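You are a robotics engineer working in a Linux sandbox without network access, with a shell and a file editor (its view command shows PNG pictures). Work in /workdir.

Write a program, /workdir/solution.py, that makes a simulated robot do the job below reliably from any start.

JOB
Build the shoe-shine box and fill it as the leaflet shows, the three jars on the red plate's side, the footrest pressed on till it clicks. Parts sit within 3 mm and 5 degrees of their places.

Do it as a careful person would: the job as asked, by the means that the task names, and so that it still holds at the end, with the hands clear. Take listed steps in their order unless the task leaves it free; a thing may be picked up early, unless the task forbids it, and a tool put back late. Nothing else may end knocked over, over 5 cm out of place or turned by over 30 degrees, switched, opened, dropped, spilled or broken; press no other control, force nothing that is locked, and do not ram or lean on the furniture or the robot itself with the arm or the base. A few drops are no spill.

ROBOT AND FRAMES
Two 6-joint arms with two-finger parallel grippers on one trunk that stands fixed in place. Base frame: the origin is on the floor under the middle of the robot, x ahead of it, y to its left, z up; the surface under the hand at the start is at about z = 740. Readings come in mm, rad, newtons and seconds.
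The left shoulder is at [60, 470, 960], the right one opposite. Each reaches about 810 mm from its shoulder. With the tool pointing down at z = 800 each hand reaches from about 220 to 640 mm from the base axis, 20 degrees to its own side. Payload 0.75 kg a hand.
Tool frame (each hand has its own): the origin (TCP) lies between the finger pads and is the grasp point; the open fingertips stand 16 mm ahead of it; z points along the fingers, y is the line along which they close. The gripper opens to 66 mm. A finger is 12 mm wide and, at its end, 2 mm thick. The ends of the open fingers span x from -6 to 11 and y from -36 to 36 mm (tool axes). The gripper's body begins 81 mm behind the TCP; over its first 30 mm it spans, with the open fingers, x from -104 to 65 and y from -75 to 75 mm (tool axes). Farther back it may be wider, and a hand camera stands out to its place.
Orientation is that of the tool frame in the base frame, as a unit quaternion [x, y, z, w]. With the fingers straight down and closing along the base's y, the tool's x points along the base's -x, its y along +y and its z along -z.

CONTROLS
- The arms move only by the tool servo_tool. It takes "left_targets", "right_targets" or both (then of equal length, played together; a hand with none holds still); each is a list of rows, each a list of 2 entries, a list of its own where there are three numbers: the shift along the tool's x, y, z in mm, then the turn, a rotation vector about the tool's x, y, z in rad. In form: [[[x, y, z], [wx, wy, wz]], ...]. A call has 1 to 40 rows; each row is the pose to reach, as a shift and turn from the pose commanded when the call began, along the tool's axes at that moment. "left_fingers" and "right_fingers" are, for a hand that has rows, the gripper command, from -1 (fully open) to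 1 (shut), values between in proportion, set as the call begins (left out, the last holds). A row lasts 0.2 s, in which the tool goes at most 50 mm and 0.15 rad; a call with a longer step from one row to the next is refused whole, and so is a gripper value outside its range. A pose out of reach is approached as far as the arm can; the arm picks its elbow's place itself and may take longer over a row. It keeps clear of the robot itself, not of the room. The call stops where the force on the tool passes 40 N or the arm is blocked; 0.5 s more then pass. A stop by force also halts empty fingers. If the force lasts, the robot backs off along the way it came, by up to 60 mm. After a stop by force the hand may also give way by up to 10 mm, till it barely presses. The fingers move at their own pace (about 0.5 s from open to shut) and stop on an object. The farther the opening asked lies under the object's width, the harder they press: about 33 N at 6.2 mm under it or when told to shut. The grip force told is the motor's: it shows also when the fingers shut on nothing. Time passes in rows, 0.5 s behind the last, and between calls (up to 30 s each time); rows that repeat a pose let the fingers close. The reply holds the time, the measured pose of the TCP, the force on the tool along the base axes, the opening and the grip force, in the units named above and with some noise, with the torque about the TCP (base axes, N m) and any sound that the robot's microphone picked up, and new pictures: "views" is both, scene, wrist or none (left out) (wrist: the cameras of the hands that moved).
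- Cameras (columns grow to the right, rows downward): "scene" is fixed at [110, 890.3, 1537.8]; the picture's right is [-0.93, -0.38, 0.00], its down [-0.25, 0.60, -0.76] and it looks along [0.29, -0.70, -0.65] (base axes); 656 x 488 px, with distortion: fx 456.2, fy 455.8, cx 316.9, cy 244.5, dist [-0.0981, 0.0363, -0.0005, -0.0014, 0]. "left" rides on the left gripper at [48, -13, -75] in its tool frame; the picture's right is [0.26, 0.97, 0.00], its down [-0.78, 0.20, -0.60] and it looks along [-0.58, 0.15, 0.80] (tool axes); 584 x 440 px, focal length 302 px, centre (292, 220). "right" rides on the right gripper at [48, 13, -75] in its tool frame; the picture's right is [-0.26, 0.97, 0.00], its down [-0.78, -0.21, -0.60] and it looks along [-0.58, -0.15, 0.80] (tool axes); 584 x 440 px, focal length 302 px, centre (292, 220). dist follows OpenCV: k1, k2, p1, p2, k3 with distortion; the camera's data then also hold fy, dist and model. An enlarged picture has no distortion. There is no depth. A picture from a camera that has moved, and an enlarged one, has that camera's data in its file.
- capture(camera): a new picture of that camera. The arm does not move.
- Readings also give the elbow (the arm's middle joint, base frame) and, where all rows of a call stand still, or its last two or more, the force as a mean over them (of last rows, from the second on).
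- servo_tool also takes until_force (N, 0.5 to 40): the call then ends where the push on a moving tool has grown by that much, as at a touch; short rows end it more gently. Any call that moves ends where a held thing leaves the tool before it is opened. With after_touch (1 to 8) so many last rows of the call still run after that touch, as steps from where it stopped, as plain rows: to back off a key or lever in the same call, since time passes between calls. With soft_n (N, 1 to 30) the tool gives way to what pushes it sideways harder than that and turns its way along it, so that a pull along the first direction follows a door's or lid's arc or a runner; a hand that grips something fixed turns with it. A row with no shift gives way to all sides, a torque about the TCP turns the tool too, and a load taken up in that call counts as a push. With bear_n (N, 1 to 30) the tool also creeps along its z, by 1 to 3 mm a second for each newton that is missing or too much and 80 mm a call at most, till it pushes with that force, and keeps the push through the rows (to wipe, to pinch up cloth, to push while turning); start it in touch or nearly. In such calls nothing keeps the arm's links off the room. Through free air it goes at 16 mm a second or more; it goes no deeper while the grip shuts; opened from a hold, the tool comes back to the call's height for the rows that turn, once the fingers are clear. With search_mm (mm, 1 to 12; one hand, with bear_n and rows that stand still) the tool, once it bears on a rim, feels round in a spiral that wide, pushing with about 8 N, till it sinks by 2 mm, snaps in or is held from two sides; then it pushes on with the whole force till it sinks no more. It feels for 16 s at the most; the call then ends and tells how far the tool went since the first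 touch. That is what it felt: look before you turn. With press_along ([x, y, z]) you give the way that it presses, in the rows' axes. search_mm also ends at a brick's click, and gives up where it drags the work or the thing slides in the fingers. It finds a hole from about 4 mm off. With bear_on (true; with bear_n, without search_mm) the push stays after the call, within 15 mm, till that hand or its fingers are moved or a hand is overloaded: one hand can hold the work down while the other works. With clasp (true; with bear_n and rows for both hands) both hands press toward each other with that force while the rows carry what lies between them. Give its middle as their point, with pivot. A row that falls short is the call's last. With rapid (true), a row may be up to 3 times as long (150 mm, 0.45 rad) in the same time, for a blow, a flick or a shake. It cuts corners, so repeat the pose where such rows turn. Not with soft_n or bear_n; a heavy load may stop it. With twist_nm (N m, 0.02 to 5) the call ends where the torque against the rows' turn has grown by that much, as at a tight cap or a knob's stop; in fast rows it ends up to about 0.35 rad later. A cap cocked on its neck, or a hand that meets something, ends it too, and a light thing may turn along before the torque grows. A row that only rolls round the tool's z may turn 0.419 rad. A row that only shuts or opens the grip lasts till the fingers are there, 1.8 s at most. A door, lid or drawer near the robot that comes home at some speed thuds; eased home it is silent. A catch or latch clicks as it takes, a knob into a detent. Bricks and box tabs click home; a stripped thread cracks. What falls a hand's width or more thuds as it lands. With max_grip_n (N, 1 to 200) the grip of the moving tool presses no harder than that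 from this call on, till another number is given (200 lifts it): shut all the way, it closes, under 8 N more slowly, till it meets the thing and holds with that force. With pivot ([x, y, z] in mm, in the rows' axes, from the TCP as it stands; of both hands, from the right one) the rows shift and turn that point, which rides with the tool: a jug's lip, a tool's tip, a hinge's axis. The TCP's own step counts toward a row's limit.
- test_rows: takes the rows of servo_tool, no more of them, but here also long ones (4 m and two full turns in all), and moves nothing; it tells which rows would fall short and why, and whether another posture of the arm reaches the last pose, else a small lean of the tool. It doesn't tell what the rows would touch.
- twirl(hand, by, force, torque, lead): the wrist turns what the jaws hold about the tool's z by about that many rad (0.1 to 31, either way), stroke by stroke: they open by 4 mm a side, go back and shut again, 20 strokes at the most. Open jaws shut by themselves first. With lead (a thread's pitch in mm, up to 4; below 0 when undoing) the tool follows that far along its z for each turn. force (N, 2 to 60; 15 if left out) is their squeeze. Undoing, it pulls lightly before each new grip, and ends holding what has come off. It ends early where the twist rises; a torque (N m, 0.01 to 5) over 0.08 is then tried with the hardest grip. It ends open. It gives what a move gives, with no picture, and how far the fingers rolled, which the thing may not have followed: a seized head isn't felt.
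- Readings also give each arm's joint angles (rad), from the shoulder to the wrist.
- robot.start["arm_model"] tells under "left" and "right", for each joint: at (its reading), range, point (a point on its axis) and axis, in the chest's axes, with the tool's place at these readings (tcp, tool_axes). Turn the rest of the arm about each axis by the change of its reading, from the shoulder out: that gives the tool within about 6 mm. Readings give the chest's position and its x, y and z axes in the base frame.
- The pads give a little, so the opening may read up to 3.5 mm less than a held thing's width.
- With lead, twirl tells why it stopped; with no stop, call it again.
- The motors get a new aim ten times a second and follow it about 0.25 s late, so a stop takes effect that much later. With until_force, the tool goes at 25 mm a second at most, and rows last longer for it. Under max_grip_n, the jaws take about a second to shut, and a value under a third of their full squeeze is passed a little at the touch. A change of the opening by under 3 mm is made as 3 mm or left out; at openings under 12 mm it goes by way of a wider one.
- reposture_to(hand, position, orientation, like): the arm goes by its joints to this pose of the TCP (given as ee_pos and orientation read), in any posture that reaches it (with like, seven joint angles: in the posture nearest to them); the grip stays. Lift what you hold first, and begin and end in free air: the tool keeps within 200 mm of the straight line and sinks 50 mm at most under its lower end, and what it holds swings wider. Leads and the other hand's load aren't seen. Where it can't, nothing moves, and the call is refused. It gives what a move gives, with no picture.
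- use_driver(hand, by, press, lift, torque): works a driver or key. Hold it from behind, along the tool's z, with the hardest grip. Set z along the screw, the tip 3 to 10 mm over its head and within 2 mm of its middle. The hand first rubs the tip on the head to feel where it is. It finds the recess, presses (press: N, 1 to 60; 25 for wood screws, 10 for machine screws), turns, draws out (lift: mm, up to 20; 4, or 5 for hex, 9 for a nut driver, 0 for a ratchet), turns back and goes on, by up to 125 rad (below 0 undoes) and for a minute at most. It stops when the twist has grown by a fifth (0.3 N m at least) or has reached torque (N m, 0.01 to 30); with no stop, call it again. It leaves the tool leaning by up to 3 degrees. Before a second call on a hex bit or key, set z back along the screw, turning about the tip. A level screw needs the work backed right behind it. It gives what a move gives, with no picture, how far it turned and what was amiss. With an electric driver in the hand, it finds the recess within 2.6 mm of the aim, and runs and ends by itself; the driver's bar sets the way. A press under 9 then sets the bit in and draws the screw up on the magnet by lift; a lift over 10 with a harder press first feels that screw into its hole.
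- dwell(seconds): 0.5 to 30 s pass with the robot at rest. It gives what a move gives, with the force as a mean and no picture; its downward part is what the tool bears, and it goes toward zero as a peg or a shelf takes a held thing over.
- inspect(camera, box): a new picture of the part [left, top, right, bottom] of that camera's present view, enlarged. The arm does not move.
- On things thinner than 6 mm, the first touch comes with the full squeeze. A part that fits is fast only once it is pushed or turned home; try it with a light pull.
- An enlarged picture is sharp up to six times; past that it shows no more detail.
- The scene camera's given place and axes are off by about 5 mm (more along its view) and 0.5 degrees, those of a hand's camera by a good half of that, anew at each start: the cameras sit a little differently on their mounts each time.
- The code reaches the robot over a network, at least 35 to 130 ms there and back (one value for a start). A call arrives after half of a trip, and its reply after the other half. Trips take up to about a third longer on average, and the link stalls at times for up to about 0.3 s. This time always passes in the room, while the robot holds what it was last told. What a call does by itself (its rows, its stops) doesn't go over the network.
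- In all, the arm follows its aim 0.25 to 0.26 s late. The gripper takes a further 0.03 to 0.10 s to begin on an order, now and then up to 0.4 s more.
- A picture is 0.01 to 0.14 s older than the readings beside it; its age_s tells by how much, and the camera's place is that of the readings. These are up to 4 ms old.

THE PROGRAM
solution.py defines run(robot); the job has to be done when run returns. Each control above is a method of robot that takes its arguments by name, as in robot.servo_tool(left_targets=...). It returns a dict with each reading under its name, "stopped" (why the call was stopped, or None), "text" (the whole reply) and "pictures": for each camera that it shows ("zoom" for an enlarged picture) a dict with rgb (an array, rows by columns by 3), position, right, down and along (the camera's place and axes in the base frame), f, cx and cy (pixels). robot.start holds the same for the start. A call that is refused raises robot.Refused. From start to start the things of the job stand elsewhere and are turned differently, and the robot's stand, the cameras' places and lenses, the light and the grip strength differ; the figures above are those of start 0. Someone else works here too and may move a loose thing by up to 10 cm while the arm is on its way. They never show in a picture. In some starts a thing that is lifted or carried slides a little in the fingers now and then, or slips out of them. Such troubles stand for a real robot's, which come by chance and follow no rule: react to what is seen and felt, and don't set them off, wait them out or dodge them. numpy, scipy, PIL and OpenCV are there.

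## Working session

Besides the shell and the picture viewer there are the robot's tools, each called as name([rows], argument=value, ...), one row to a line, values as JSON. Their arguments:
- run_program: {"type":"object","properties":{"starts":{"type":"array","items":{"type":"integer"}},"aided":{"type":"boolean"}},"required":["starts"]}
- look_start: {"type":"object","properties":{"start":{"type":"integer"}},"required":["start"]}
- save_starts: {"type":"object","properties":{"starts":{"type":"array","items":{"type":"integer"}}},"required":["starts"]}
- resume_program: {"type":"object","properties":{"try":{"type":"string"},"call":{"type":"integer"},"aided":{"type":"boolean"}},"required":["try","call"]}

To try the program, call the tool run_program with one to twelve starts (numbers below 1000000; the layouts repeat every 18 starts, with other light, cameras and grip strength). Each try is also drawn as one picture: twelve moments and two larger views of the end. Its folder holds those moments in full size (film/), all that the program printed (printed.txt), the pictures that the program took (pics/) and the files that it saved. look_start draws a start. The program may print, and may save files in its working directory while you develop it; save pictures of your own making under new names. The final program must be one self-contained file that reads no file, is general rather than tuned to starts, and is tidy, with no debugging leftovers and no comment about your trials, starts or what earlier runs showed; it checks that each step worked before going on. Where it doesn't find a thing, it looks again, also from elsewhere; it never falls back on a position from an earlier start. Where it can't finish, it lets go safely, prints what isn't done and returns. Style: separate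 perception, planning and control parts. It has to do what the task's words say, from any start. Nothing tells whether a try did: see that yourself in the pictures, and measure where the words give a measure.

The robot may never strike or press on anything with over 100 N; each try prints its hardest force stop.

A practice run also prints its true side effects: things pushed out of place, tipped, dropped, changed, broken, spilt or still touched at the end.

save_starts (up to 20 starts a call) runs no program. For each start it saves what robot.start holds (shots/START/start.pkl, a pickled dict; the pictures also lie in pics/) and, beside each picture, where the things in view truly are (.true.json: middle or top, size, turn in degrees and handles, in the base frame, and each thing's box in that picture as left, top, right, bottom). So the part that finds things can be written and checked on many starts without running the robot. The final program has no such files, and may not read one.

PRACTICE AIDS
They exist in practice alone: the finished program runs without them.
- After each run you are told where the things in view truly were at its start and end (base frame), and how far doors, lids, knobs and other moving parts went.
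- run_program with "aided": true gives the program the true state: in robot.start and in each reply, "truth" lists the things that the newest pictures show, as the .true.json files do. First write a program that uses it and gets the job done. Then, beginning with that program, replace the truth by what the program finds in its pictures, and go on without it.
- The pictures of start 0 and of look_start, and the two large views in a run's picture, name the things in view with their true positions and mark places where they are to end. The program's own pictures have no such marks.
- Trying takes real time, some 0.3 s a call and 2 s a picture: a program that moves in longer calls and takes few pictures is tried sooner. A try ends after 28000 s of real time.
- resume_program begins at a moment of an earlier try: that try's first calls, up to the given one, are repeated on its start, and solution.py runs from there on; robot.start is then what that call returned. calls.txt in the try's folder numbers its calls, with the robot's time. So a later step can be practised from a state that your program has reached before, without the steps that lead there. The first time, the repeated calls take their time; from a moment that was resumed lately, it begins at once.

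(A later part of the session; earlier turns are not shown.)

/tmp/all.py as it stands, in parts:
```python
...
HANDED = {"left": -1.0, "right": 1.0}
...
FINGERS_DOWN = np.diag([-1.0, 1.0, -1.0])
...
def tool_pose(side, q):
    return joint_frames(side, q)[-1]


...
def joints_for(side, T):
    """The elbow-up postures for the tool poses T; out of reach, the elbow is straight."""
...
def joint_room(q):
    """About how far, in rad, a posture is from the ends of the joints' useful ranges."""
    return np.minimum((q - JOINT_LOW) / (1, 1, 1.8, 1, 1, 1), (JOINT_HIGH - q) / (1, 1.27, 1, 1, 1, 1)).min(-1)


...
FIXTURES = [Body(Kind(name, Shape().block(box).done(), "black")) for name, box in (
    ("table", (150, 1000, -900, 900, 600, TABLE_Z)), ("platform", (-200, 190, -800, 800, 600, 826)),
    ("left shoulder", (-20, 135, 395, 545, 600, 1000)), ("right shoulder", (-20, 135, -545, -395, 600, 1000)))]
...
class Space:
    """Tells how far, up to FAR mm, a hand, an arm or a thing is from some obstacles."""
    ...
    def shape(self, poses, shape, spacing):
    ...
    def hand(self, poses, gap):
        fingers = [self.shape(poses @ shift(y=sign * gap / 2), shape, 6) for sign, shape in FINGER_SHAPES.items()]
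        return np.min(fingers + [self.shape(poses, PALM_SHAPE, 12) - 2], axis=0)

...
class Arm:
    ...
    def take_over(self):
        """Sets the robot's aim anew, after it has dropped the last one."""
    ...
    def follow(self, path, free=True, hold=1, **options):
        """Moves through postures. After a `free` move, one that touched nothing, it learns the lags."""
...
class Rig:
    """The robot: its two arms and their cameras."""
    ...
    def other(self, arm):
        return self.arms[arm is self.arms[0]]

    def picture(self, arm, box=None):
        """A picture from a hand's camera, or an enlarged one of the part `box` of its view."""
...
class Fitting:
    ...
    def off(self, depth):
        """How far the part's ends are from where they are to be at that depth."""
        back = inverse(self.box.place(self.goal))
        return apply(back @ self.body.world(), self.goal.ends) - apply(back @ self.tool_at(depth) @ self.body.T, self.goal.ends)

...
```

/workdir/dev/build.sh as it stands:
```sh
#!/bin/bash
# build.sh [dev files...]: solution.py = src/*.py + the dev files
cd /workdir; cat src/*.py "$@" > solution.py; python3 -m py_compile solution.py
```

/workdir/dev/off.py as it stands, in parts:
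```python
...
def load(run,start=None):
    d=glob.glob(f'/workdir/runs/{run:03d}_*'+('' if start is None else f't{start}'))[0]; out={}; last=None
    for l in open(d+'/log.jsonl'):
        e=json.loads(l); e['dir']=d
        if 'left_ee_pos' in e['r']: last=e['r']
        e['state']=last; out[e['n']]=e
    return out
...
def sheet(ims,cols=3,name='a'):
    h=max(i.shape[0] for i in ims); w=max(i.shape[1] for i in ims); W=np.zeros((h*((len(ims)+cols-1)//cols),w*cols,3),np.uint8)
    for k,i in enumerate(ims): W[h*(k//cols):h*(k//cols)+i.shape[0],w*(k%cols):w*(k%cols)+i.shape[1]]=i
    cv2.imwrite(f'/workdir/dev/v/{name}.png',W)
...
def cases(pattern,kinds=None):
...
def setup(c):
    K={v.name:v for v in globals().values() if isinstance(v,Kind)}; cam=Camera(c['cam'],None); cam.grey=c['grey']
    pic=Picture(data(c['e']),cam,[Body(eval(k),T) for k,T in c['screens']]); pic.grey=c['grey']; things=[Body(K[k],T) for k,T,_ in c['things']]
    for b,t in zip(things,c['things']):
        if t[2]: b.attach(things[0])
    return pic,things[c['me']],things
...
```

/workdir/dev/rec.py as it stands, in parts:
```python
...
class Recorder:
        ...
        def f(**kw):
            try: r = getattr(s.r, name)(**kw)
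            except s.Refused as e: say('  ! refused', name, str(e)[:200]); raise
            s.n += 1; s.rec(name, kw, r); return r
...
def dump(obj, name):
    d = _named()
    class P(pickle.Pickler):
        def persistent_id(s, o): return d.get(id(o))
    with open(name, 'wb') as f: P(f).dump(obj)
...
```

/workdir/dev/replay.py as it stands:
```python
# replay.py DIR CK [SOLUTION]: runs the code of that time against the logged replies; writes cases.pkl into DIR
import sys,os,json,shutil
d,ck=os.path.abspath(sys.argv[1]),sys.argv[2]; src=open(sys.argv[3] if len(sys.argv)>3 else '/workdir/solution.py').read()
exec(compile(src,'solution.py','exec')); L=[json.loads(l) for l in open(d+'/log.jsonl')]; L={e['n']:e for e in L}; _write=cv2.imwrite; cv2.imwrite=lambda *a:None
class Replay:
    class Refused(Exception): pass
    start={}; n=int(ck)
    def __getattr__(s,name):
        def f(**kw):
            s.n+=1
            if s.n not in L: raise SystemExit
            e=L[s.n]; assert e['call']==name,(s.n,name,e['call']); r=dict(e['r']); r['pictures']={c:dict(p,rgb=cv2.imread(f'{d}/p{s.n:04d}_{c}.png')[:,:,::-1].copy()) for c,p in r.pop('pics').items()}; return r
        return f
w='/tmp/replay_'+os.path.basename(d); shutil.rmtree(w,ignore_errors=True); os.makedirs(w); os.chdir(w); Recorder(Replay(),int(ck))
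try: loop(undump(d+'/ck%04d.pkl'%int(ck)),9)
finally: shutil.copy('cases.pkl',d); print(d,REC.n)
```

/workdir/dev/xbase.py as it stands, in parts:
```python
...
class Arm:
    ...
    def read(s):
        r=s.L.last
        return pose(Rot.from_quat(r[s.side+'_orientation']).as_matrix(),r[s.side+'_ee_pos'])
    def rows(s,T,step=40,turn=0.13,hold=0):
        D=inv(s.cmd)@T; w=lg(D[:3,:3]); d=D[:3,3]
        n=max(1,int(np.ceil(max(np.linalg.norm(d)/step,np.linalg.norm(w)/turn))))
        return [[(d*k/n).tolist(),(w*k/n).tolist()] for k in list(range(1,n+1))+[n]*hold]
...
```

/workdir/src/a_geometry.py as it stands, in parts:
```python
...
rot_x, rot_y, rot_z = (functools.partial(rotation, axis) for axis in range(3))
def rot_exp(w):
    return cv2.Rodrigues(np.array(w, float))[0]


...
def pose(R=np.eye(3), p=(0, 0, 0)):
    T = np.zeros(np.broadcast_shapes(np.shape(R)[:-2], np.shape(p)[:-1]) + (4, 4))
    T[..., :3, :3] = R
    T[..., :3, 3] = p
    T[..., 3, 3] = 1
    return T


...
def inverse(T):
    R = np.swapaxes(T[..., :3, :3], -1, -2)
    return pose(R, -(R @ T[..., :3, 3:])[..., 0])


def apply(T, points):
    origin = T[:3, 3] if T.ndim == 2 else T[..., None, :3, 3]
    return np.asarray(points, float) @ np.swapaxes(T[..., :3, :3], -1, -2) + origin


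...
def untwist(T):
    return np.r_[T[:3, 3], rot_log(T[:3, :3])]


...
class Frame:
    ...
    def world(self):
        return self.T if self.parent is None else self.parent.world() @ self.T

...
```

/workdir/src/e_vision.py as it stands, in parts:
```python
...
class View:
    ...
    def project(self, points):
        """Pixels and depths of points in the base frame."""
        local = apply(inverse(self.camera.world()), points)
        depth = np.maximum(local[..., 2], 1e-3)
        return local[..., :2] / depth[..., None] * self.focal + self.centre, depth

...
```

View /workdir/dev/v/a.png

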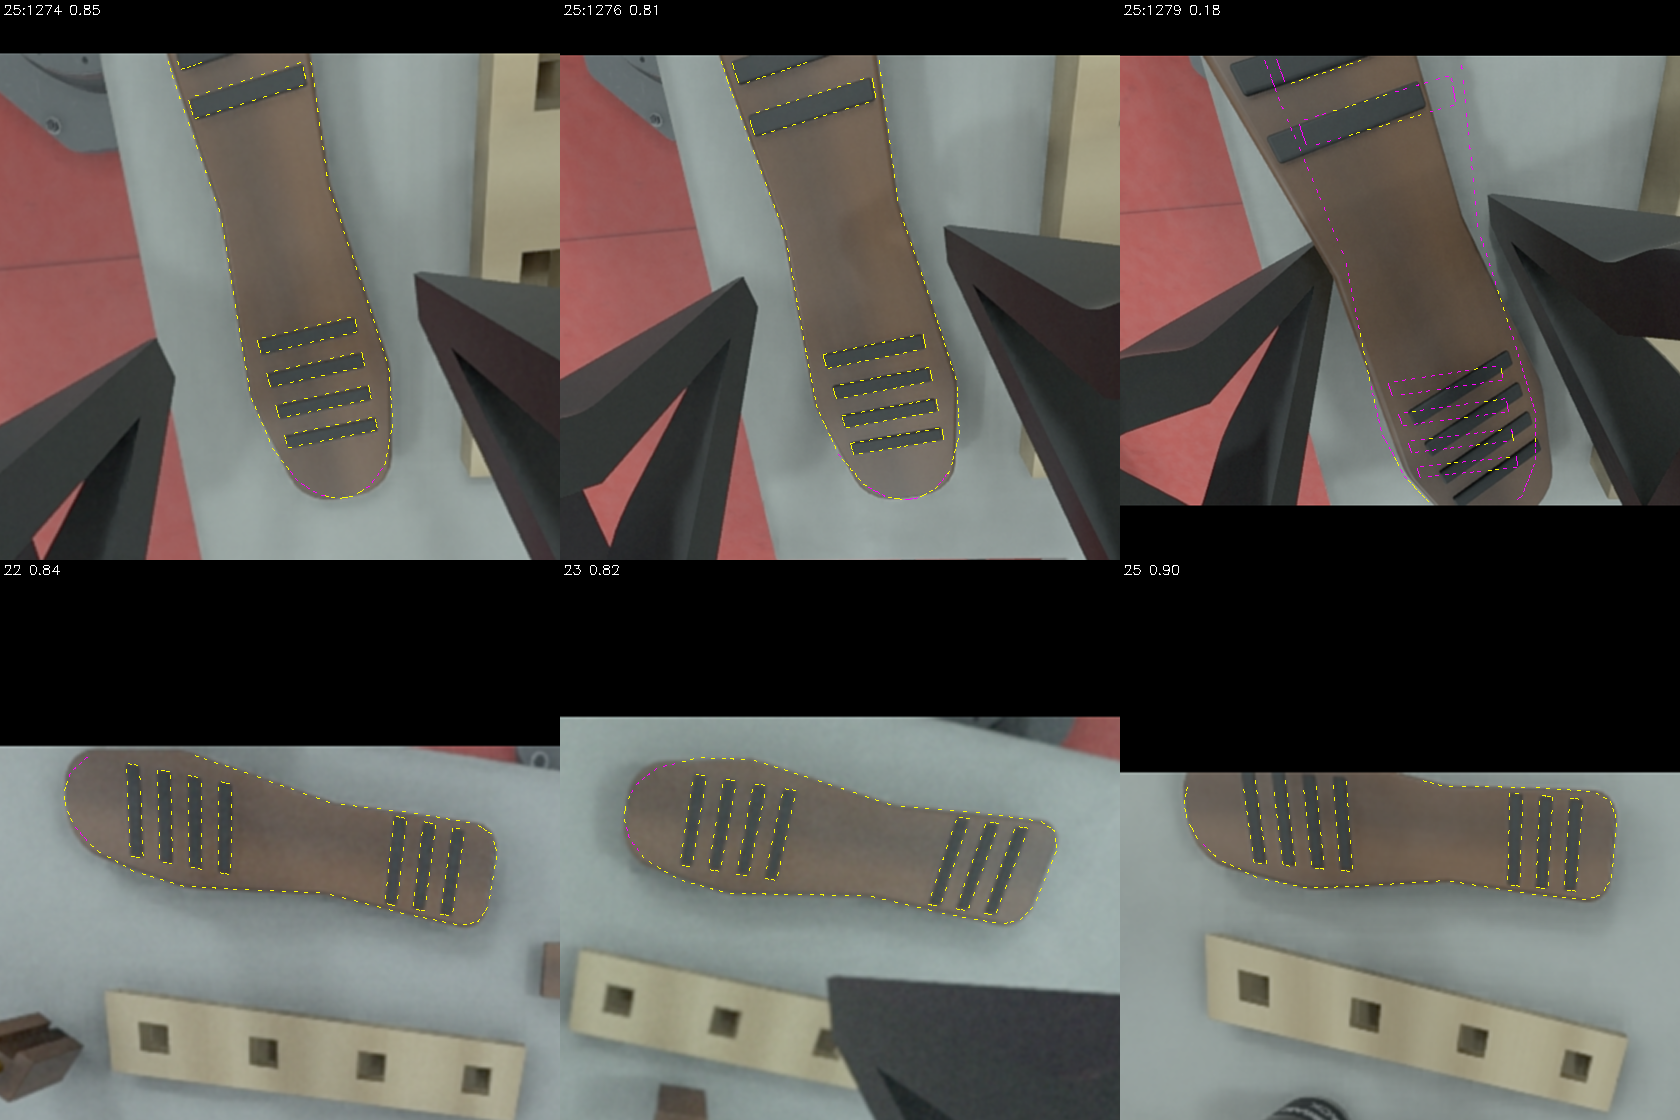

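```bash
cd /workdir; cat > /tmp/q.py <<'E'
exec(open('/workdir/dev/off.py').read())
L=load(26,25)
for n in range(1272,1283):
    e=L[n]; r=e['state']; rows=e['kw'].get('right_targets')
    print(n,e['call'],np.array(r['right_ee_pos']),np.array(r['right_joint angles'])[[0,1,3,4,5,6]],r['right_finger_gap'],r['right_ft_force'],len(rows) if rows else '',np.ravel(rows[-1])[:3] if rows else '')
E
python3 /tmp/q.py; grep -a "^\[127[0-9]\]" runs/026_start25/see.txt | cut -c1-150; grep -a -A22 "^\[7[34][0-9]\] place" runs/026_start23/say.txt | cut -c1-190
```

```text
1272 servo_tool [474.8 -96.1 889.8] [ 0.74  0.78  0.93 -0.01  1.4   1.61] 52.4 [-2.9, -2.0, -3.1] 3 [ 0.  0. -0.]
1273 servo_tool [ 307.7 -369.8  862.1] [ 0.21 -0.05  2.38  0.32  0.83  1.44] 52.4 [7.1, 2.1, -1.5] 11 [-100.8 -310.7   21.2]
1274 capture [ 307.7 -369.8  862.1] [ 0.21 -0.05  2.38  0.32  0.83  1.44] 52.4 [7.1, 2.1, -1.5]  
1275 servo_tool [ 303.1 -354.4  808.1] [0.26 0.11 2.44 0.43 0.61 1.36] 52.4 [1.4, -0.1, 2.9] 4 [-0.6 -5.5 62.1]
1276 capture [ 303.1 -354.4  808.1] [0.26 0.11 2.44 0.43 0.61 1.36] 52.4 [1.4, -0.1, 2.9]  
1277 servo_tool [ 300.9 -349.5  784.3] [0.28 0.2  2.44 0.5  0.53 1.3 ] 52.4 [-0.1, -1.0, 2.9] 4 [ 0.5 -0.6 22.6]
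1278 servo_tool [ 299.1 -344.2  763. ] [0.3  0.28 2.45 0.58 0.46 1.23] 52.6 [0.2, -0.5, 4.1] 6 [ 0.9  0.  22. ]
1279 capture [ 299.1 -344.2  763. ] [0.3  0.28 2.45 0.58 0.46 1.23] 52.6 [0.2, -0.5, 4.1]  
1280 servo_tool [ 299.3 -343.3  763.9] [0.31 0.28 2.45 0.58 0.45 1.22] 52.6 [2.6, -1.1, 0.1] 3 [ 3.7  6.1 -8.1]
1281 servo_tool [ 300.2 -342.8  764.1] [0.31 0.28 2.45 0.59 0.45 1.22] 51.5 [3.7, 1.6, 1.4] 3 [ 0.  0. -0.]
1282 servo_tool [ 303.2 -356.2  810.1] [0.27 0.1  2.44 0.41 0.61 1.37] 0.0 [-2.3, -0.7, -0.2] 9 [ -1.6   4.9 -47.4]
[1270] box floor OK 0.48/0.47 n 402 s 2.2 [-0.2  0.4 -0.4] [ 0.   0.  -0.1] sd [0.7 0.7 0.6] [0.1 0.1 0.1]
[1270] can OK 0.48/0.50 n 52 s 0.9 [-0.2 -0.4 -0.5] [-0.3  0.3 -0. ] sd [1.1 1.  0.8] [1.2 1.2 9.5]
[1274] footrest OK 0.85 n 215 s 1.4 [0.5 0.2 0. ] [ 0.  -0.1 -0. ] sd [0.4 0.7 0.3] [0.1 0.1 0.1]
[1276] footrest OK 0.81 n 258 s 1.8 [ 0.1 -0.2  0. ] [-0.  -0.1 -0. ] sd [0.2 0.4 0.2] [0.1 0.1 0.1]
[1279] footrest NO 0.18/0.33 n 298 s 3.7 [-0.5 -1.7  0.1] [-1.7 -0.3  8. ] sd [0.2 0.4 0.2] [0.1 0.1 0.1]
```

```bash
cd /workdir; cat > /tmp/q.py <<'E'
exec(open('/workdir/dev/off.py').read())
ims=[]
for c in cases('026_start25',['foot']):
    if c['n'] not in (1276,1279): continue
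    pic,b,things=setup(c); im=(255*(pic.smooth.clip(0,255)/255.)**.6).astype(np.uint8)[:,:,::-1].copy(); im=cv2.resize(im,None,fx=1.5,fy=1.5)
    for x in [b]+pic.screens[:2]:
        for u in pic.project(apply(x.world(),x.shape.points))[0]: cv2.circle(im,tuple((u*1.5).astype(int)),1,(0,255,255))
    ims.append(im); print([apply(inverse(b.world())@f.world(),[(3,0,16)]) for f in pic.screens[:2]])
sheet(ims,2)
E
python3 /tmp/q.py;  grep -a -A70 "pick rail" runs/026_start23/say.txt | tail -n +14 | head -30 | cut -c1-190
```

```text
[array([[ -8.59, -25.1 ,  52.73]]), array([[-8.66, 27.3 , 52.94]])]
[array([[-19.03, -27.84,   7.74]]), array([[-19.44,  24.75,   7.43]])]
[609] rail [ 2.4  1.8 -1.2  2.   6.6  9.5] [ 0.3 -0.2  8.4] hand [ 18.1   1.1  34.8   0.2 146.7   1. ]
[611]    hover 1 [0.5 0.4 1.2 0.5 0.4 1.1] aside [0.  0.  0.4 0.5] lean [0.3 1.4 2.  7.1]
[614]    at [1.9 1.4 5.5 1.8 7.6 5.6]
[615] rail [ 2.9  1.9 -0.4  2.5  7.7  9.9] [3.7 0.4 9.6] hand [ 16.9   1.2  35.3  -0.  143.    1.1]
[617]    hover 1 [ 0.3 -1.4 -1.   0.2 -0.9 -0.6] aside [-0.  -0.  -0.9 -0.2] lean [0.3 1.4 2.  7.1]
[619]    at [1.8 1.5 5.6 1.7 6.8 6. ]
[620] rail [ 2.8  1.9 -1.2  2.3  6.6  9.5] [-4.9  1.7  8. ] hand [ 15.2   1.3  36.1  -0.2 139.2   0.8]
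[629]    hover 6 [-0.1  0.8  8.3 -0.2  0.2 14.8] aside [ 0.  -0.   1.  -0.6] lean [0.3 1.4 2.  7.1]
[632]    at [ 2.3  2.8 12.   2.1  7.3 18.8]
[633] rail [ 2.9  3.3 16.9  2.9  6.4 19. ] [-7.   3.2  4.3] hand [ 19.4  -0.1  34.2   0.6 141.1   1.3]
[640]    hover 6 [-3.1  0.7 -3.5 -3.1  1.1 -2.3] aside [-0.4  1.4 -0.4  1.4] lean [0.3 1.4 7.5 3.5]
[643]    at [ 2.2  1.4  7.3  2.2  4.  10.2]
[644] rail [ 2.5  1.4  0.8  2.   3.8 12.4] [-23.9   6.7   2.5] hand [ 18.1  -0.1  35.7   0.5 137.9   1.2]
[651]    hover 6 [-10.6   3.7   2.7 -10.6   3.5   5.2] aside [0. 0. 0. 0.] lean [0.3 1.4 7.5 3.5]
[654]    at [-5.2  4.   9.6 -5.3  6.4 13.4]
[655] rail [-4.2  4.1 13.2 -4.2  5.  12.9] [-7.6  2.6  3.8] hand [ 19.2   0.   34.9   0.2 139.4   1.1]
[662]    hover 6 [ 1.6 -2.9  8.5  1.4 -3.5 16.5] aside [0. 0. 0. 0.] lean [0.3 1.4 7.5 3.4]
[665]    at [ 0.9  4.8 12.   0.9  7.3 15.7]
[666] rail [ 0.7  5.  16.9  0.6  6.7 12. ] [-26.1   8.6   5.5] hand [ 19.9   0.   34.4  -0.1 142.6   0.9]
[675]    hover 6 [-1.5  0.4  7.  -1.5 -0.   7.1] aside [ 0.  -0.3  0.  -0.3] lean [1.7 1.8 7.5 3.5]
[678]    at [2.4 2.5 8.5 2.4 3.6 8.6]
[679] rail [ 3.   3.3 -0.4  2.4  6.5 12.5] [-23.2   7.1   2.5] hand [ 19.5   1.6  36.   -1.  137.6   0.5]
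[686]    hover 6 [-11.7   5.9  11.1 -11.7   5.3  14.1] aside [0. 0. 0. 0.] lean [1.7 1.8 7.5 3.5]
[689]    at [-0.6  1.8  9.2 -0.9  4.3 18.2]
[690] rail [-0.7  2.5 16.2 -0.7  4.9 16. ] [-5.   1.1  5.2] hand [ 21.4   1.7  34.7  -0.9 141.    0.7]
[697]    hover 6 [-4.6  4.  12.5 -4.6  2.  14.3] aside [0. 0. 0. 0.] lean [1.5 1.4 7.5 3.4]
[700]    at [ 3.  -0.9  6.8  2.9  2.9 11.3]
[701] rail [ 2.2 -0.4  9.8  2.1  3.2 10.1] [-15.9   5.1   6.1] hand [ 22.3   2.   34.4  -1.  142.5   0.7]
[710]    hover 6 [-7.1 -1.2  9.9 -7.2  0.6  7. ] aside [ 0.  -0.3  0.  -0.3] lean [1.5 1.2 7.4 3.4]
[713]    at [-1.1  0.3 17.3 -1.2  4.7 15.9]
```

View /workdir/dev/v/a.png

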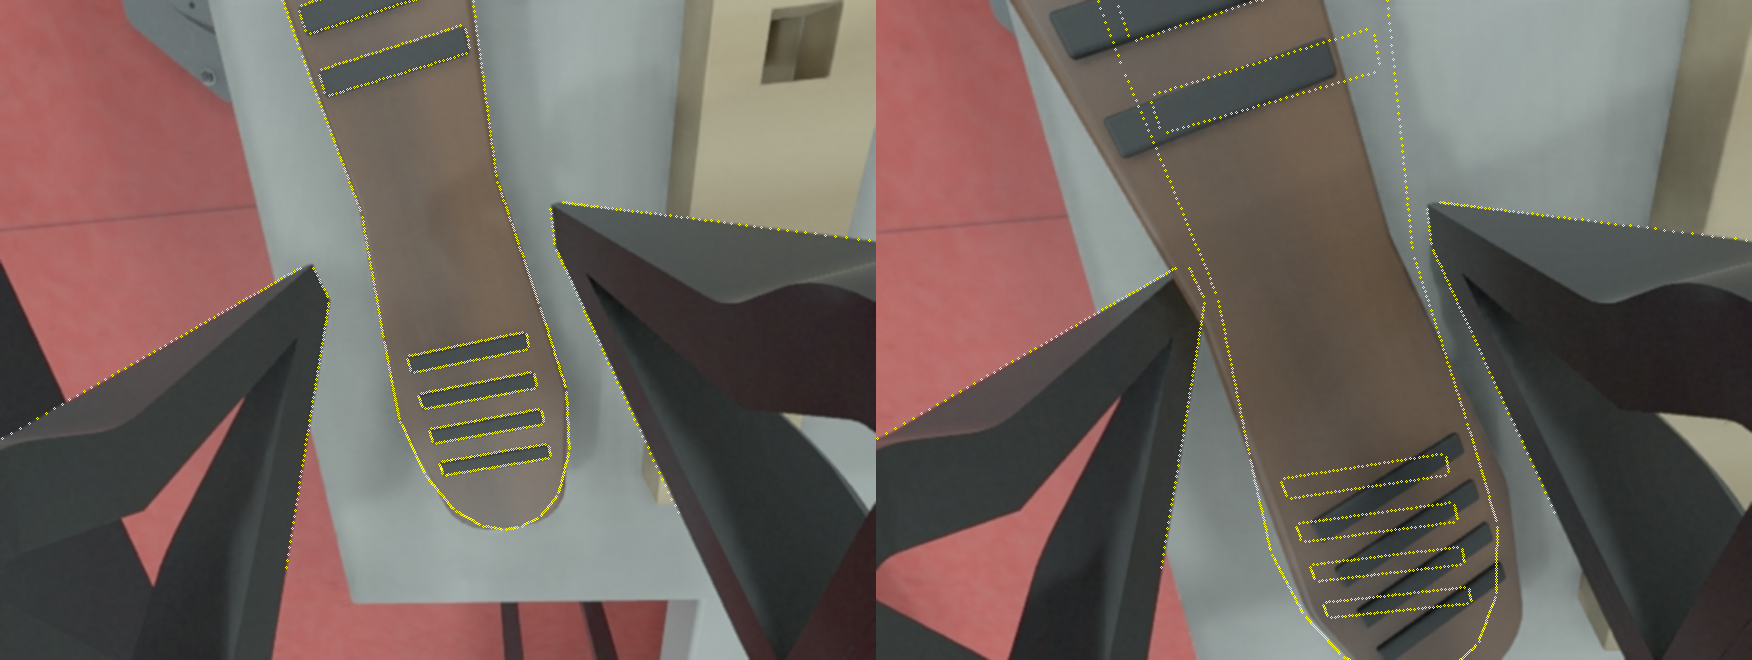

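```bash
cd /workdir; grep -a -B3 -A13 -m1 "pick rail" runs/026_start23/say.txt | cut -c1-150; grep -a "CHECKPOINT\|left [TF]" runs/026_start23/say.txt | sed -n 2,28p | cut -c1-90;  grep -a "^\[5[89][0-9]\]\|^\[60[0-9]\]" runs/026_start23/see.txt | cut -c1-130 | tail -28; python3 dev/show.py 0.9 3 26:23:590 596 599 604 609 615
```

```text
[561] handle board [ 0.3  1.4 -0.3  0.3  0.1  0.5] [ 5.3 -3.4 15.3] hand [  1.1   0.8 119.9 179.6   0.3  -0.4]
[565] left True 0.8 mm 0.5 deg
[565] CHECKPOINT handle board[ 0.2  0.2 -0.  -0.  -0.2 -0.1] cpu 105 t=882
[565] pick rail left [-31.64   0.    19.23   3.11  -0.     0.41]
[577] place
[587]    hover 0 [ 0.1 -0.7 -0.4  0.1 -0.8 -0.3] aside [0. 0. 0. 0.] lean [0.3 1.4 2.  7.1]
[590]    at [0.9 0.7 5.7 0.8 6.1 6.2]
[591] rail [ 2.1  1.4 -1.4  1.6  6.6  9.7] [ 4.7 -2.7 12.3] hand [ 22.2   1.2  31.1   0.  158.6   1. ]
[595]    hover 3 [-0.1  0.3 -0.5 -0.1  0.4  0.1] aside [0. 0. 0. 0.] lean [0.3 1.4 2.  7.1]
[598]    at [1.  1.4 5.9 0.9 6.6 5.4]
[599] rail [ 1.9  1.6 -1.9  1.4  7.   9.4] [ 8.5 -1.8 13. ] hand [ 20.9   1.3  32.7   0.2 154.2   0.9]
[600]    hover 0 [ 0.5 -0.1  0.3  0.5 -0.4  0.6] aside [-0.  0. -0.  0.] lean [0.3 1.4 2.  7.1]
[601]    at [0.3 1.9 5.9 0.2 6.9 5.7]
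[602] rail [ 1.2  1.7 -0.5  0.8  7.3  9.3] [-12.6   4.4   4.1] hand [ 19.6   1.2  33.7   0.5 150.5   1. ]
[605]    hover 0 [ 0.2  0.2 -0.8  0.2 -0.4 -0.5] aside [ 0.  -0.   0.  -0.3] lean [0.3 1.4 2.  7.1]
[608]    at [1.5 1.4 5.9 1.4 6.4 6.4]
[609] rail [ 2.4  1.8 -1.2  2.   6.6  9.5] [ 0.3 -0.2  8.4] hand [ 18.1   1.1  34.8   0.2 146.7   1. ]
[51] CHECKPOINT surveyed t=88
[51] CHECKPOINT room t=88
[89] left True 1.7 mm 0.3 deg
[89] CHECKPOINT corner post[ 0.4 -0.2 -0.  -0.1 -0.  -0.1] cpu 54 t=166
[126] left True 2.7 mm 0.2 deg
[126] CHECKPOINT corner post[-0.1  0.4 -0.1  0.1 -0.  -0. ] cpu 57 t=215
[164] left True 0.7 mm 0.4 deg
[164] CHECKPOINT corner post[-0.1 -0.2  0.1  0.   0.1  0. ] cpu 64 t=283
[227] left True 2.0 mm 0.4 deg
[227] CHECKPOINT corner post[-0.4 -0.2  0.  -0.1  0.  -0.3] cpu 72 t=377
[275] left True 1.6 mm 0.7 deg
[275] CHECKPOINT long panel[-0.3  0.3  0.3  0.2  0.   0. ] cpu 80 t=449
[337] left True 1.7 mm 0.2 deg
[337] CHECKPOINT long panel[ 0.3 -0.2  0.  -0.   0.  -0. ] cpu 89 t=552
[377] left True 1.4 mm 1.0 deg
[377] CHECKPOINT short panel[ 0.1 -0.4  0.1 -0.2 -0.  -0. ] cpu 92 t=609
[424] left True 0.8 mm 0.8 deg
[424] CHECKPOINT short panel[-0.1  0.1  0.1  0.1 -0.1  0. ] cpu 95 t=678
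[474] left True 1.5 mm 0.9 deg
[474] CHECKPOINT divider[0.4 0.2 0.1 0.2 0.  0. ] cpu 99 t=747
[519] left True 1.2 mm 0.4 deg
[519] CHECKPOINT divider[ 0.3  0.  -0.   0.1  0.  -0.1] cpu 102 t=813
[565] left True 0.8 mm 0.5 deg
[565] CHECKPOINT handle board[ 0.2  0.2 -0.  -0.  -0.2 -0.1] cpu 105 t=882
[749] left True 1.9 mm 0.4 deg
[749] CHECKPOINT rail[ 0.7  1.  -0.3 -0.1  0.  -0. ] cpu 115 t=1187
[786] left True 0.5 mm 0.6 deg
[581] box floor NO 0.43/0.45 n 344 s 2.2 [ 0.2 -2.6  1.5] [ 0.2  0.  -0.7] sd [0.7 0.6 0.8] [0.1 0.1 0.1]
[581] corner post OK 0.56/0.63 n 63 s 1.5 [ 0.7  0.6 -0.7] [-0.3 -0.   0.1] sd [0.7 0.7 0.9] [0.4 0.4 0.6]
[581] corner post NO 0.39/0.38 n 74 s 3.4 [0.5 4.1 1.9] [-0.2 -0.2  0.4] sd [0.6 1.6 0.7] [0.5 0.5 0.7]
[581] rail OK 0.65/0.67 n 107 s 4.9 [-0.1  1.3  1.7] [-0.3  0.2  0.2] sd [0.5 0.4 0.7] [0.5 0.2 0.1]
[584] box floor NO 0.38/0.40 n 280 s 2.9 [0.  0.1 0.1] [0.  0.2 0.3] sd [0.2 0.3 0.3] [0.1 0.1 0. ]
[584] corner post OK 0.56/0.65 n 55 s 2.7 [ 0.1  0.  -0.3] [-0.1 -0.   0. ] sd [0.3 0.3 0.3] [0.3 0.3 0.3]
[584] corner post NO 0.24/0.43 n 49 s 1.3 [-1.6  3.4 -0.1] [-0.8 -0.2  2.2] sd [0.6 1.5 0.7] [0.5 0.5 0.7]
[584] rail OK 0.72 n 108 s 1.7 [ 0.5  0.3 -0.6] [ 0.1 -0.1 -0.1] sd [0.6 0.3 1.2] [0.3 2.5 0.1]
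[586] box floor OK 0.54/0.59 n 218 s 3.5 [-0.4 -0.6  0.8] [-0.2  0.2 -0.1] sd [0.5 0.6 0.7] [0.1 0.1 0.1]
[586] corner post OK 0.49/0.51 n 48 s 4.1 [ 0.5 -0.4 -0.4] [0.1 0.3 0.1] sd [0.3 0.2 0.2] [0.2 0.2 0.3]
[586] rail MOVED 0.73/0.74 n 104 s 1.0 [-0.8  0.5 -0.1] [-0.3 -0.1  0.2] sd [0.3 0.2 0.3] [0.2 0.1 0.1]
[591] box floor NO 0.44/0.50 n 152 s 0.6 [-0.1  0.8  0. ] [0.  0.  0.1] sd [0.1 0.1 0.1] [0. 0. 0.]
[591] corner post NO 0.17/0.31 n 13 s 2.0 [ 1.9  2.4 -2.3] [ 3.7 -3.3 -0.2] sd [0.3 0.2 0.2] [0.2 0.2 0.2]
[591] rail OK 0.76 n 88 s 2.1 [ 1.   0.6 -1.8] [ 0.  -3.9 -0.1] sd [0.6 0.6 1.2] [0.3 2.5 0.2]
[599] box floor NO 0.45/0.46 n 155 s 0.9 [ 0.2  0.3 -0. ] [ 0.1 -0.   0.1] sd [0.2 0.1 0.2] [0. 0. 0.]
[599] corner post NO 0.07/0.25 n 15 s 1.2 [ 1.8  0.2 -0.6] [ 1.5 -0.3  5.1] sd [0.3 0.2 0.2] [0.2 0.2 0.2]
[599] rail OK 0.77 n 89 s 2.1 [ 0.6  0.2 -1.9] [ 0.1 -4.3  0.1] sd [0.7 0.5 1.2] [0.3 2.5 0.2]
[602] box floor OK 0.48/0.49 n 160 s 1.3 [0.1 0.1 0.1] [ 0. -0.  0.] sd [0.2 0.2 0.2] [0. 0. 0.]
[602] corner post NO 0.14/0.30 n 23 s 0.9 [-0.5  0.5  0.1] [ 2.5 -0.6  2.9] sd [0.2 0.2 0.2] [0.2 0.2 0.2]
[602] rail OK 0.79 n 92 s 2.4 [ 0.8  0.  -1.4] [-0.1 -3.7  0.2] sd [0.6 0.5 1.2] [0.3 2.5 0.2]
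[604] box floor NO 0.32/0.41 n 242 s 3.0 [ 0.6 -4.4  1.9] [ 0.2  0.2 -0.1] sd [0.7 0.6 0.7] [0.1 0.1 0.1]
[604] corner post OK 0.46/0.51 n 36 s 2.8 [1.1 1.7 0.5] [ 0.1 -0.1 -0. ] sd [0.7 0.7 0.8] [0.2 0.2 0.2]
[604] corner post MOVED 0.32/0.48 n 44 s 1.4 [ 0.1  4.1 -0.3] [-0.4 -1.2  0.6] sd [0.6 1.5 0.6] [0.5 0.5 0.7]
[604] rail OK 0.66 n 116 s 1.6 [ 0.1 -0.5  0.3] [ 0.  -0.  -0.1] sd [0.3 0.4 0.4] [0.2 0.1 0.1]
[609] box floor NO 0.21/0.32 n 244 s 2.4 [-0.5 -4.9  0.3] [ 0.1  0.  -0.8] sd [0.2 0.3 0.2] [0. 0. 0.]
[609] corner post NO 0.26/0.37 n 60 s 1.0 [ 0.3  1.6 -1.5] [ 1.  -1.2  0.7] sd [0.2 0.3 0.2] [0.2 0.2 0.2]
[609] corner post NO 0.43/0.49 n 34 s 0.2 [ 0.6  0.1 -0.2] [ 0.3 -0.3 -0.1] sd [2.6 0.9 0.8] [0.4 0.4 0.8]
[609] rail OK 0.63 n 119 s 2.0 [ 0.7  0.3 -2. ] [-0.  -3.8 -0.1] sd [0.7 0.3 1.2] [0.2 2.5 0.2]
```

View /workdir/dev/v/a.png

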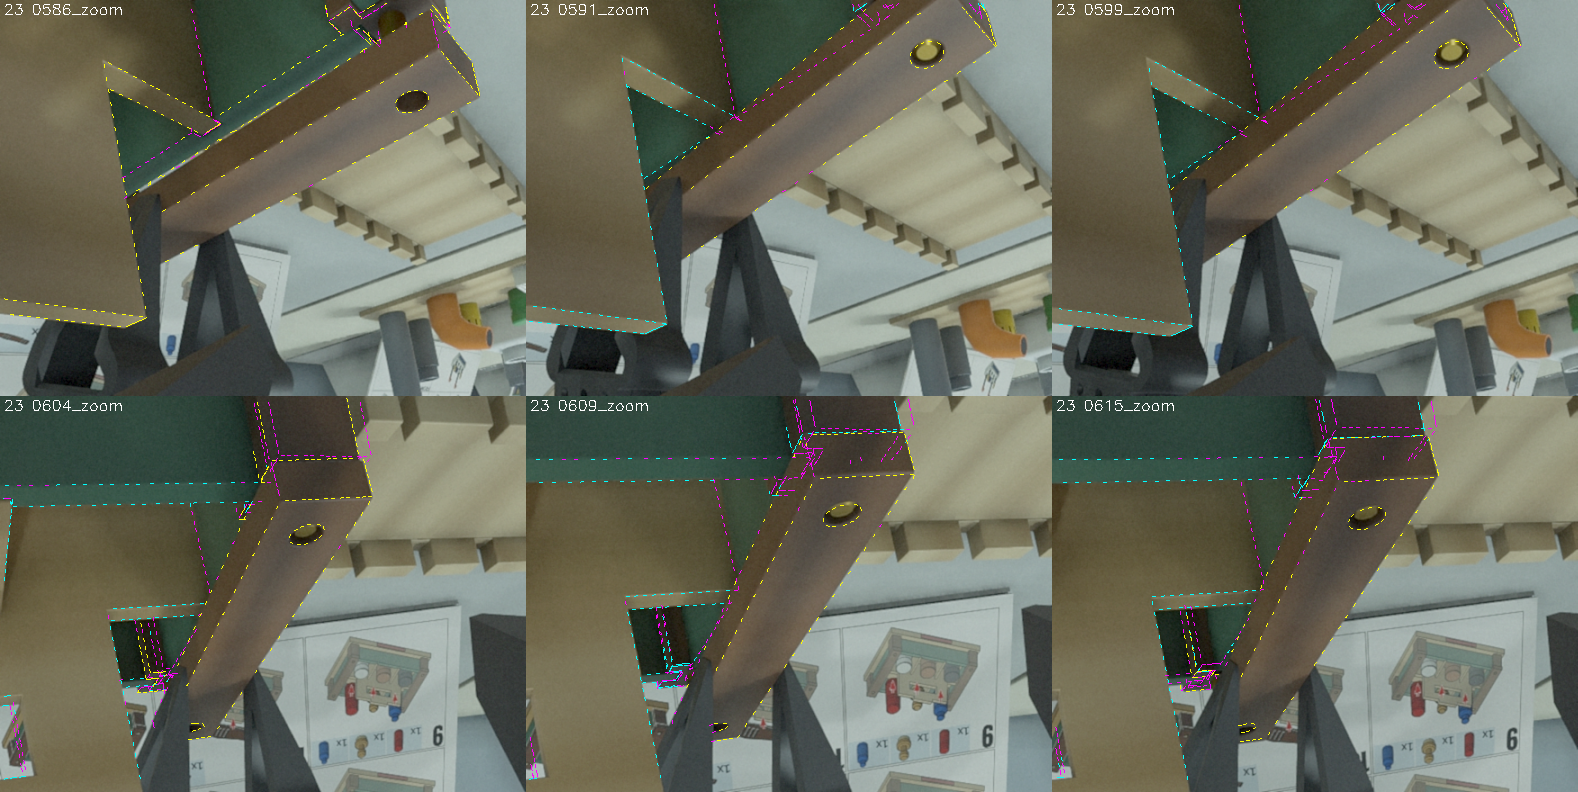

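```bash
cd /workdir; export OMP_NUM_THREADS=1 OPENBLAS_NUM_THREADS=1; (for s in 21 23; do python3 dev/replay.py runs/026_start$s 51 runs/sol026.py | tail -1; done) > /tmp/r1 2>&1 &
cd /workdir; grep -a -A40 "^\[869\] pick" runs/026_start21/say.txt | grep -av calibrate | cut -c1-330 | head -24; python3 dev/show.py 0.6 5 26:21:875 880 882 886 996 1000 1008 1013 1022 1028 26:27:736 916 921 26:25:984 990
```

```text
[869] pick brush right [ 1.24  0.   74.    0.    3.14  0.  ]
[882] stage
[883]   ! servo_tool stopped in row 8 (right hand): the held thing left the tool; the commanded pose is now the measured one {}
[884] SETBACK the brush is not where it was
[903] searched {} [('brush', array([ 406.74, -116.85,  780.67,    0.03,    2.21,    2.21]))]
[903] pick brush right [ 0.    8.   25.65  1.21  1.21 -1.21]
[906] SETBACK the brush is not where it was
[925] searched {} [('brush', array([ 402.89, -115.12,  781.58,    0.09,    2.18,    2.18]))]
[925] pick brush right [ 0.    8.   22.35  1.21 -1.21  1.21]
```

View /workdir/dev/v/a.png

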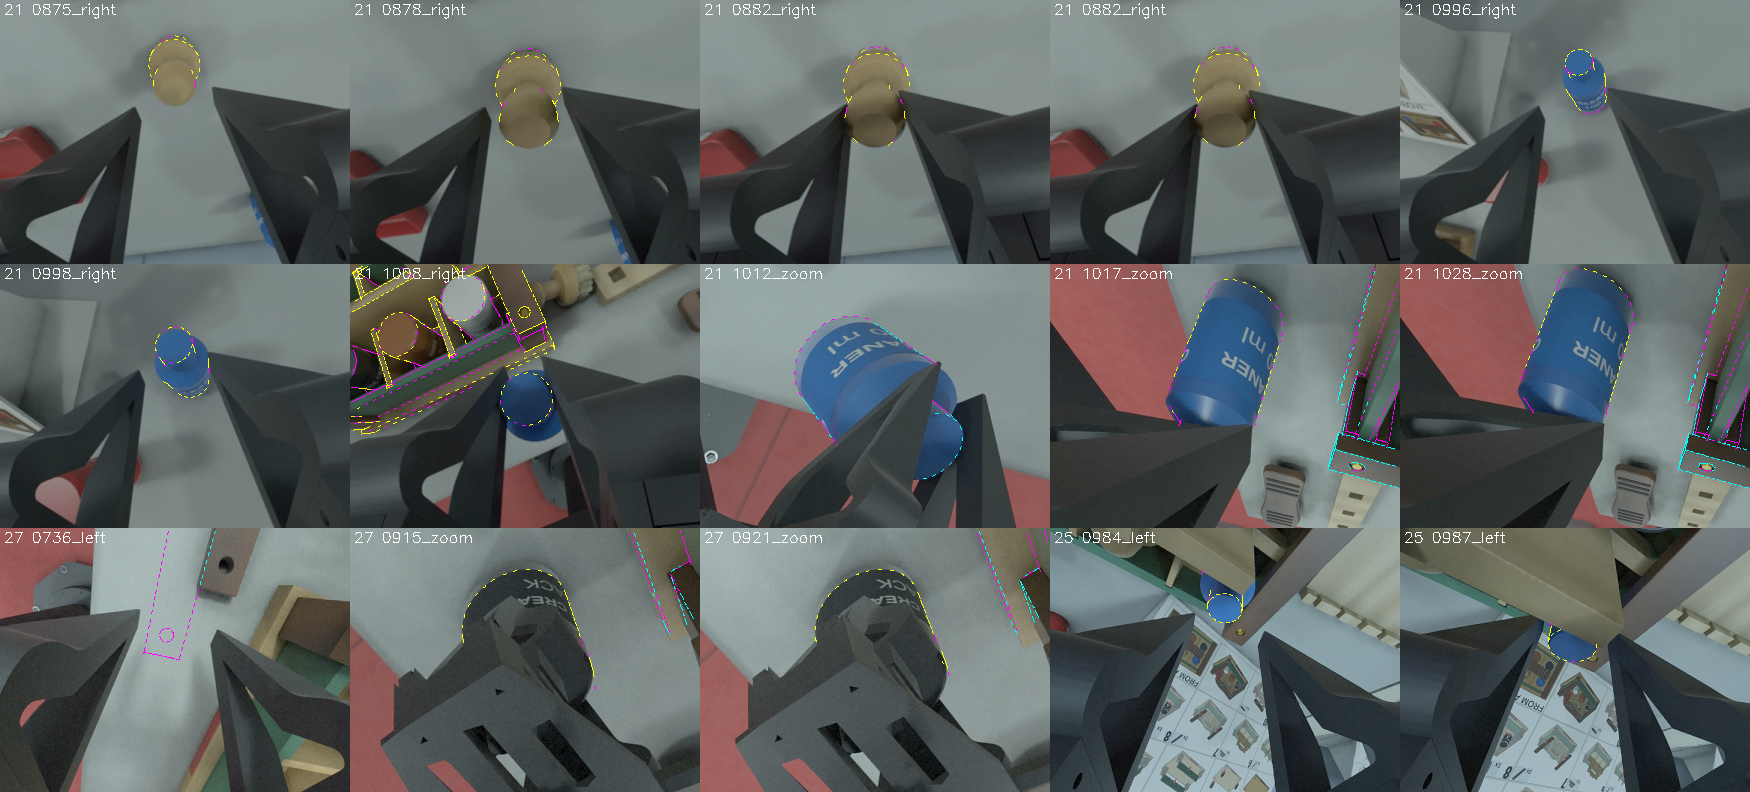

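```bash
cd /workdir; awk -F'[][]' '$2>925 && $2<1075' runs/026_start21/say.txt | grep -av calibrate | cut -c1-200; cat > /tmp/q.py <<'E'
exec(open('/workdir/dev/off.py').read())
L=load(26,21)
for n in (1004,1005,1006,1015,1018):
    e=L[n]; r=e['state']; print(n,e['call'],np.array(r['right_ee_pos']),np.array(r['right_joint angles'])[[0,1,3,4,5,6]],r['right_ft_force'],np.array(r['left_ee_pos']),[v for k,v in r.items() if 'reach' in k])
L=load(26,27)
for n in range(912,922):
    e=L[n]; r=e['state']; print(n,e['call'],np.array(r['right_ee_pos']),r['right_ft_force'],r['right_finger_gap'])
E
python3 /tmp/q.py; grep -a "^\[9[01][0-9]\]\|^\[921" runs/026_start27/see.txt | cut -c1-140
```

```text
[928] SETBACK the brush is not where it was
[993] searched {<<run_path>.Kind object at 0x7fd55872ed50>: 1} [('brown jar', array([418.31,  95.91, 760.04,   0.  ,  -0.01,  -1.63]))]
[993] pick bottle right [ 0.    0.   93.   -2.79 -0.37 -1.16]
[1004] stage
[1005]   ! servo_tool stopped in row 6 (right hand): the force on the tool passed its limit at 40 N (the readings are from after the stop); the commanded pose is now the measured one {}
[1015]   ! servo_tool None {'right hand out of reach, approached as far as the arm can': "row 15 (row 15: the arm would meet the robot's body; short by 8.0 mm and 0.0 rad)"}
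[1018]   ! servo_tool None {'right hand out of reach, approached as far as the arm can': "row 4 (row 4: the arm would meet the robot's body; short by 4.0 mm and 0.0 rad)"}
[1020]   ! servo_tool None {'right hand out of reach, approached as far as the arm can': "row 3 (row 3: the arm would meet the robot's body; short by 5.0 mm and 0.017 rad)"}
[1022]   ! servo_tool None {'right hand out of reach, approached as far as the arm can': "row 2 (row 2: the arm would meet the robot's body; short by 7.0 mm and 0.017 rad)"}
[1024]   ! servo_tool None {'right hand out of reach, approached as far as the arm can': "row 2 (row 2: the arm would meet the robot's body; short by 7.0 mm and 0.017 rad)"}
[1026]   ! servo_tool None {'right hand out of reach, approached as far as the arm can': "row 2 (row 2: the arm would meet the robot's body; short by 9.0 mm and 0.017 rad)"}
[1028] SETBACK the bottle does not go down
[1029] stage
[1043] pick bottle left [ 0.    0.   93.   -2.64 -1.09 -0.71]
[1049] SETBACK the bottle is not where it was
[1068] searched {} [('brush', array([ 406.07, -114.47,  764.99,    0.15,    2.14,    2.15]))]
[1068] pick brush right [ 0.    8.   22.35  1.21 -1.21  1.21]
[1071] SETBACK the brush is not where it was
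1004 capture [ 752.  -206.7  871.1] [ 0.39  1.15  0.49 -0.12  0.71 -2.91] [-0.6, -0.4, -6.5] [ 331.2  448.7 1034.5] []
1005 servo_tool [ 713.2 -150.1  894.7] [ 0.5   1.06  0.57 -0.25  0.76 -2.8 ] [-14.3, -8.0, -2.0] [ 330.8  448.6 1034.7] []
1006 reposture_to [ 713.1 -150.8  892.4] [ 0.5   1.06  0.57 -0.25  0.76 -2.8 ] [8.9, 4.9, -1.1] [ 330.8  448.6 1034.6] []
1015 servo_tool [294.   -0.7 840.2] [ 1.38  0.77  1.34 -0.85  1.22 -1.06] [-0.7, 0.4, 1.6] [373.4 105.1 904.3] ["row 15 (row 15: the arm would meet the robot's body; short by 8.0 mm and 0.0 rad)"]
1018 servo_tool [293.8   0.7 836.2] [ 1.38  0.78  1.33 -0.85  1.21 -1.06] [-3.0, -8.3, 0.6] [373.4 105.2 903.5] ["row 4 (row 4: the arm would meet the robot's body; short by 4.0 mm and 0.0 rad)"]
912 servo_tool [304.8  -6.6 835.2] [-1.3, -2.6, -0.2] 43.2
913 inspect [304.8  -6.6 835.2] [-1.3, -2.6, -0.2] 43.2
914 servo_tool [302.7  -3.9 783.6] [0.2, 2.5, 1.3] 43.2
915 inspect [302.7  -3.9 783.6] [0.2, 2.5, 1.3] 43.2
916 servo_tool [302.9  -3.4 782. ] [-5.6, -10.1, 1.4] 43.2
917 servo_tool [303.3  -3.3 782. ] [1.6, 4.8, 12.1] 43.2
918 servo_tool [303.4  -3.3 782. ] [1.1, 4.7, 11.6] 43.2
919 servo_tool [303.4  -3.2 782. ] [1.8, 3.7, 11.0] 43.2
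920 servo_tool [304.1  -2.2 781.9] [0.6, 3.7, 15.9] 43.2
921 inspect [304.1  -2.2 781.9] [0.6, 3.7, 15.9] 43.2
[901] black jar OK 0.57/0.70 n 47 s 1.3 [-0.3 -0.3 -0. ] [-0.  0. -0.] sd [0.4 0.2 0.3] [0.1 0.1 7.3]
[904] black jar NO 0.42/0.54 n 63 s 2.1 [ 1.1 -0.2  0.5] [-0.  -1.   0.4] sd [0.4 0.2 0.2] [0.1 0.1 7.3]
[907] black jar OK 0.52/0.48 n 60 s 1.2 [0.9 1.  0.6] [ 0.2 -0.8 -0. ] sd [1.4 1.9 0.7] [1.5 1.5 7.7]
[909] black jar OK 0.54/0.54 n 60 s 1.2 [ 0.1 -0.1  0. ] [-0.1 -0.1 -0. ] sd [0.2 0.1 0.2] [0.2 0.2 7.7]
[909] box floor NO 0.38/0.40 n 51 s 0.1 [-0.  -0.4  0. ] [0.  0.  0.2] sd [0.6 0.6 0.7] [0.1 0.1 0.1]
[911] box floor OK 0.63 n 179 s 1.1 [0.1 0.3 0.2] [ 0. -0.  0.] sd [0.5 0.5 0.6] [0.1 0.1 0.1]
[911] black jar MOVED 0.43/0.54 n 57 s 1.4 [-1.1  1.2  0.7] [0.1 1.6 0. ] sd [0.5 0.5 0.5] [0.1 0.2 7.8]
[913] box floor OK 0.57/0.59 n 124 s 1.5 [0.1 0.8 0.3] [ 0.1 -0.   0. ] sd [0.6 0.6 0.5] [0.1 0.1 0.1]
[913] black jar MOVED 0.56/0.75 n 38 s 1.3 [0.9 1.  4.6] [ 1.  -0.9  0. ] sd [0.1 0.6 0.4] [0.6 0.1 7.9]
[915] box floor NO 0.29/0.37 n 71 s 0.2 [ 0.3 -0.  -0. ] [-0.   0.  -0.3] sd [0.2 0.2 0.3] [0.  0.  0.1]
[915] black jar OK 0.82 n 35 s 3.3 [ 0.6 -0.7 -0.3] [-0.1  0.2 -0. ] sd [1.3 0.5 0.8] [0.5 2.5 8.1]
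[921] box floor NO 0.25/0.39 n 69 s 0.6 [-0.3 -1.  -0.1] [-0.  -0.   0.2] sd [0.3 0.2 0.3] [0.  0.  0.1]
[921] black jar OK 0.83 n 33 s 1.4 [-0.1  0.1  0.1] [-0.2 -0.4  0. ] sd [1.3 0.4 0.8] [0.5 2.5 8.1]
```

```bash
cd /workdir; cat > dev/x9.py <<'E'

def run(robot):
    R=Recorder(robot); rig=Rig(R); rng=np.random.default_rng(1); out=[]; sp=Space([],FIXTURES[:1])
    for arm in rig.arms: arm.take_over()
    for k in range(3): rig.picture(rig.arms[0]); rig.picture(rig.arms[0],[200,150,346,260]); rig.arms[0].follow([rig.arms[0].q+0.01])
    for arm in rig.arms:
        o=rig.other(arm); o.follow([joints_for(o.side,pose(FINGERS_DOWN,(430,-HANDED[o.side]*600,1030)))]); arm.follow([joints_for(arm.side,pose(FINGERS_DOWN,(380,-HANDED[arm.side]*150,950)))]); n=0
        while n<(150 if arm.side=='left' else 450):
            T=pose(rot_exp(np.r_[rng.normal(size=2)*.4,0])@rot_z(rng.uniform(-3.1,3.1))@FINGERS_DOWN,(rng.uniform(230,350),HANDED[arm.side]*rng.uniform(-480,150),rng.uniform(755,930)))
            q=joints_for(arm.side,T)
            if joint_room(q)<0.02 or sp.hand(T[None],66)[0]<0: continue
            way=np.linspace(arm.q,q,5)[1:]; n+=1
            try: r=robot.test_rows(**{arm.side+'_targets':[untwist(inverse(arm.command)@U).reshape(2,3).tolist() for U in tool_pose(arm.side,way)]})
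            except robot.Refused as e: print(e); continue
            out.append((arm.side,q,r['text']))
    pickle.dump(out,open('guard.pkl','wb'))
E
dev/build.sh dev/rec.py dev/x9.py
```

```text
(no output)
```

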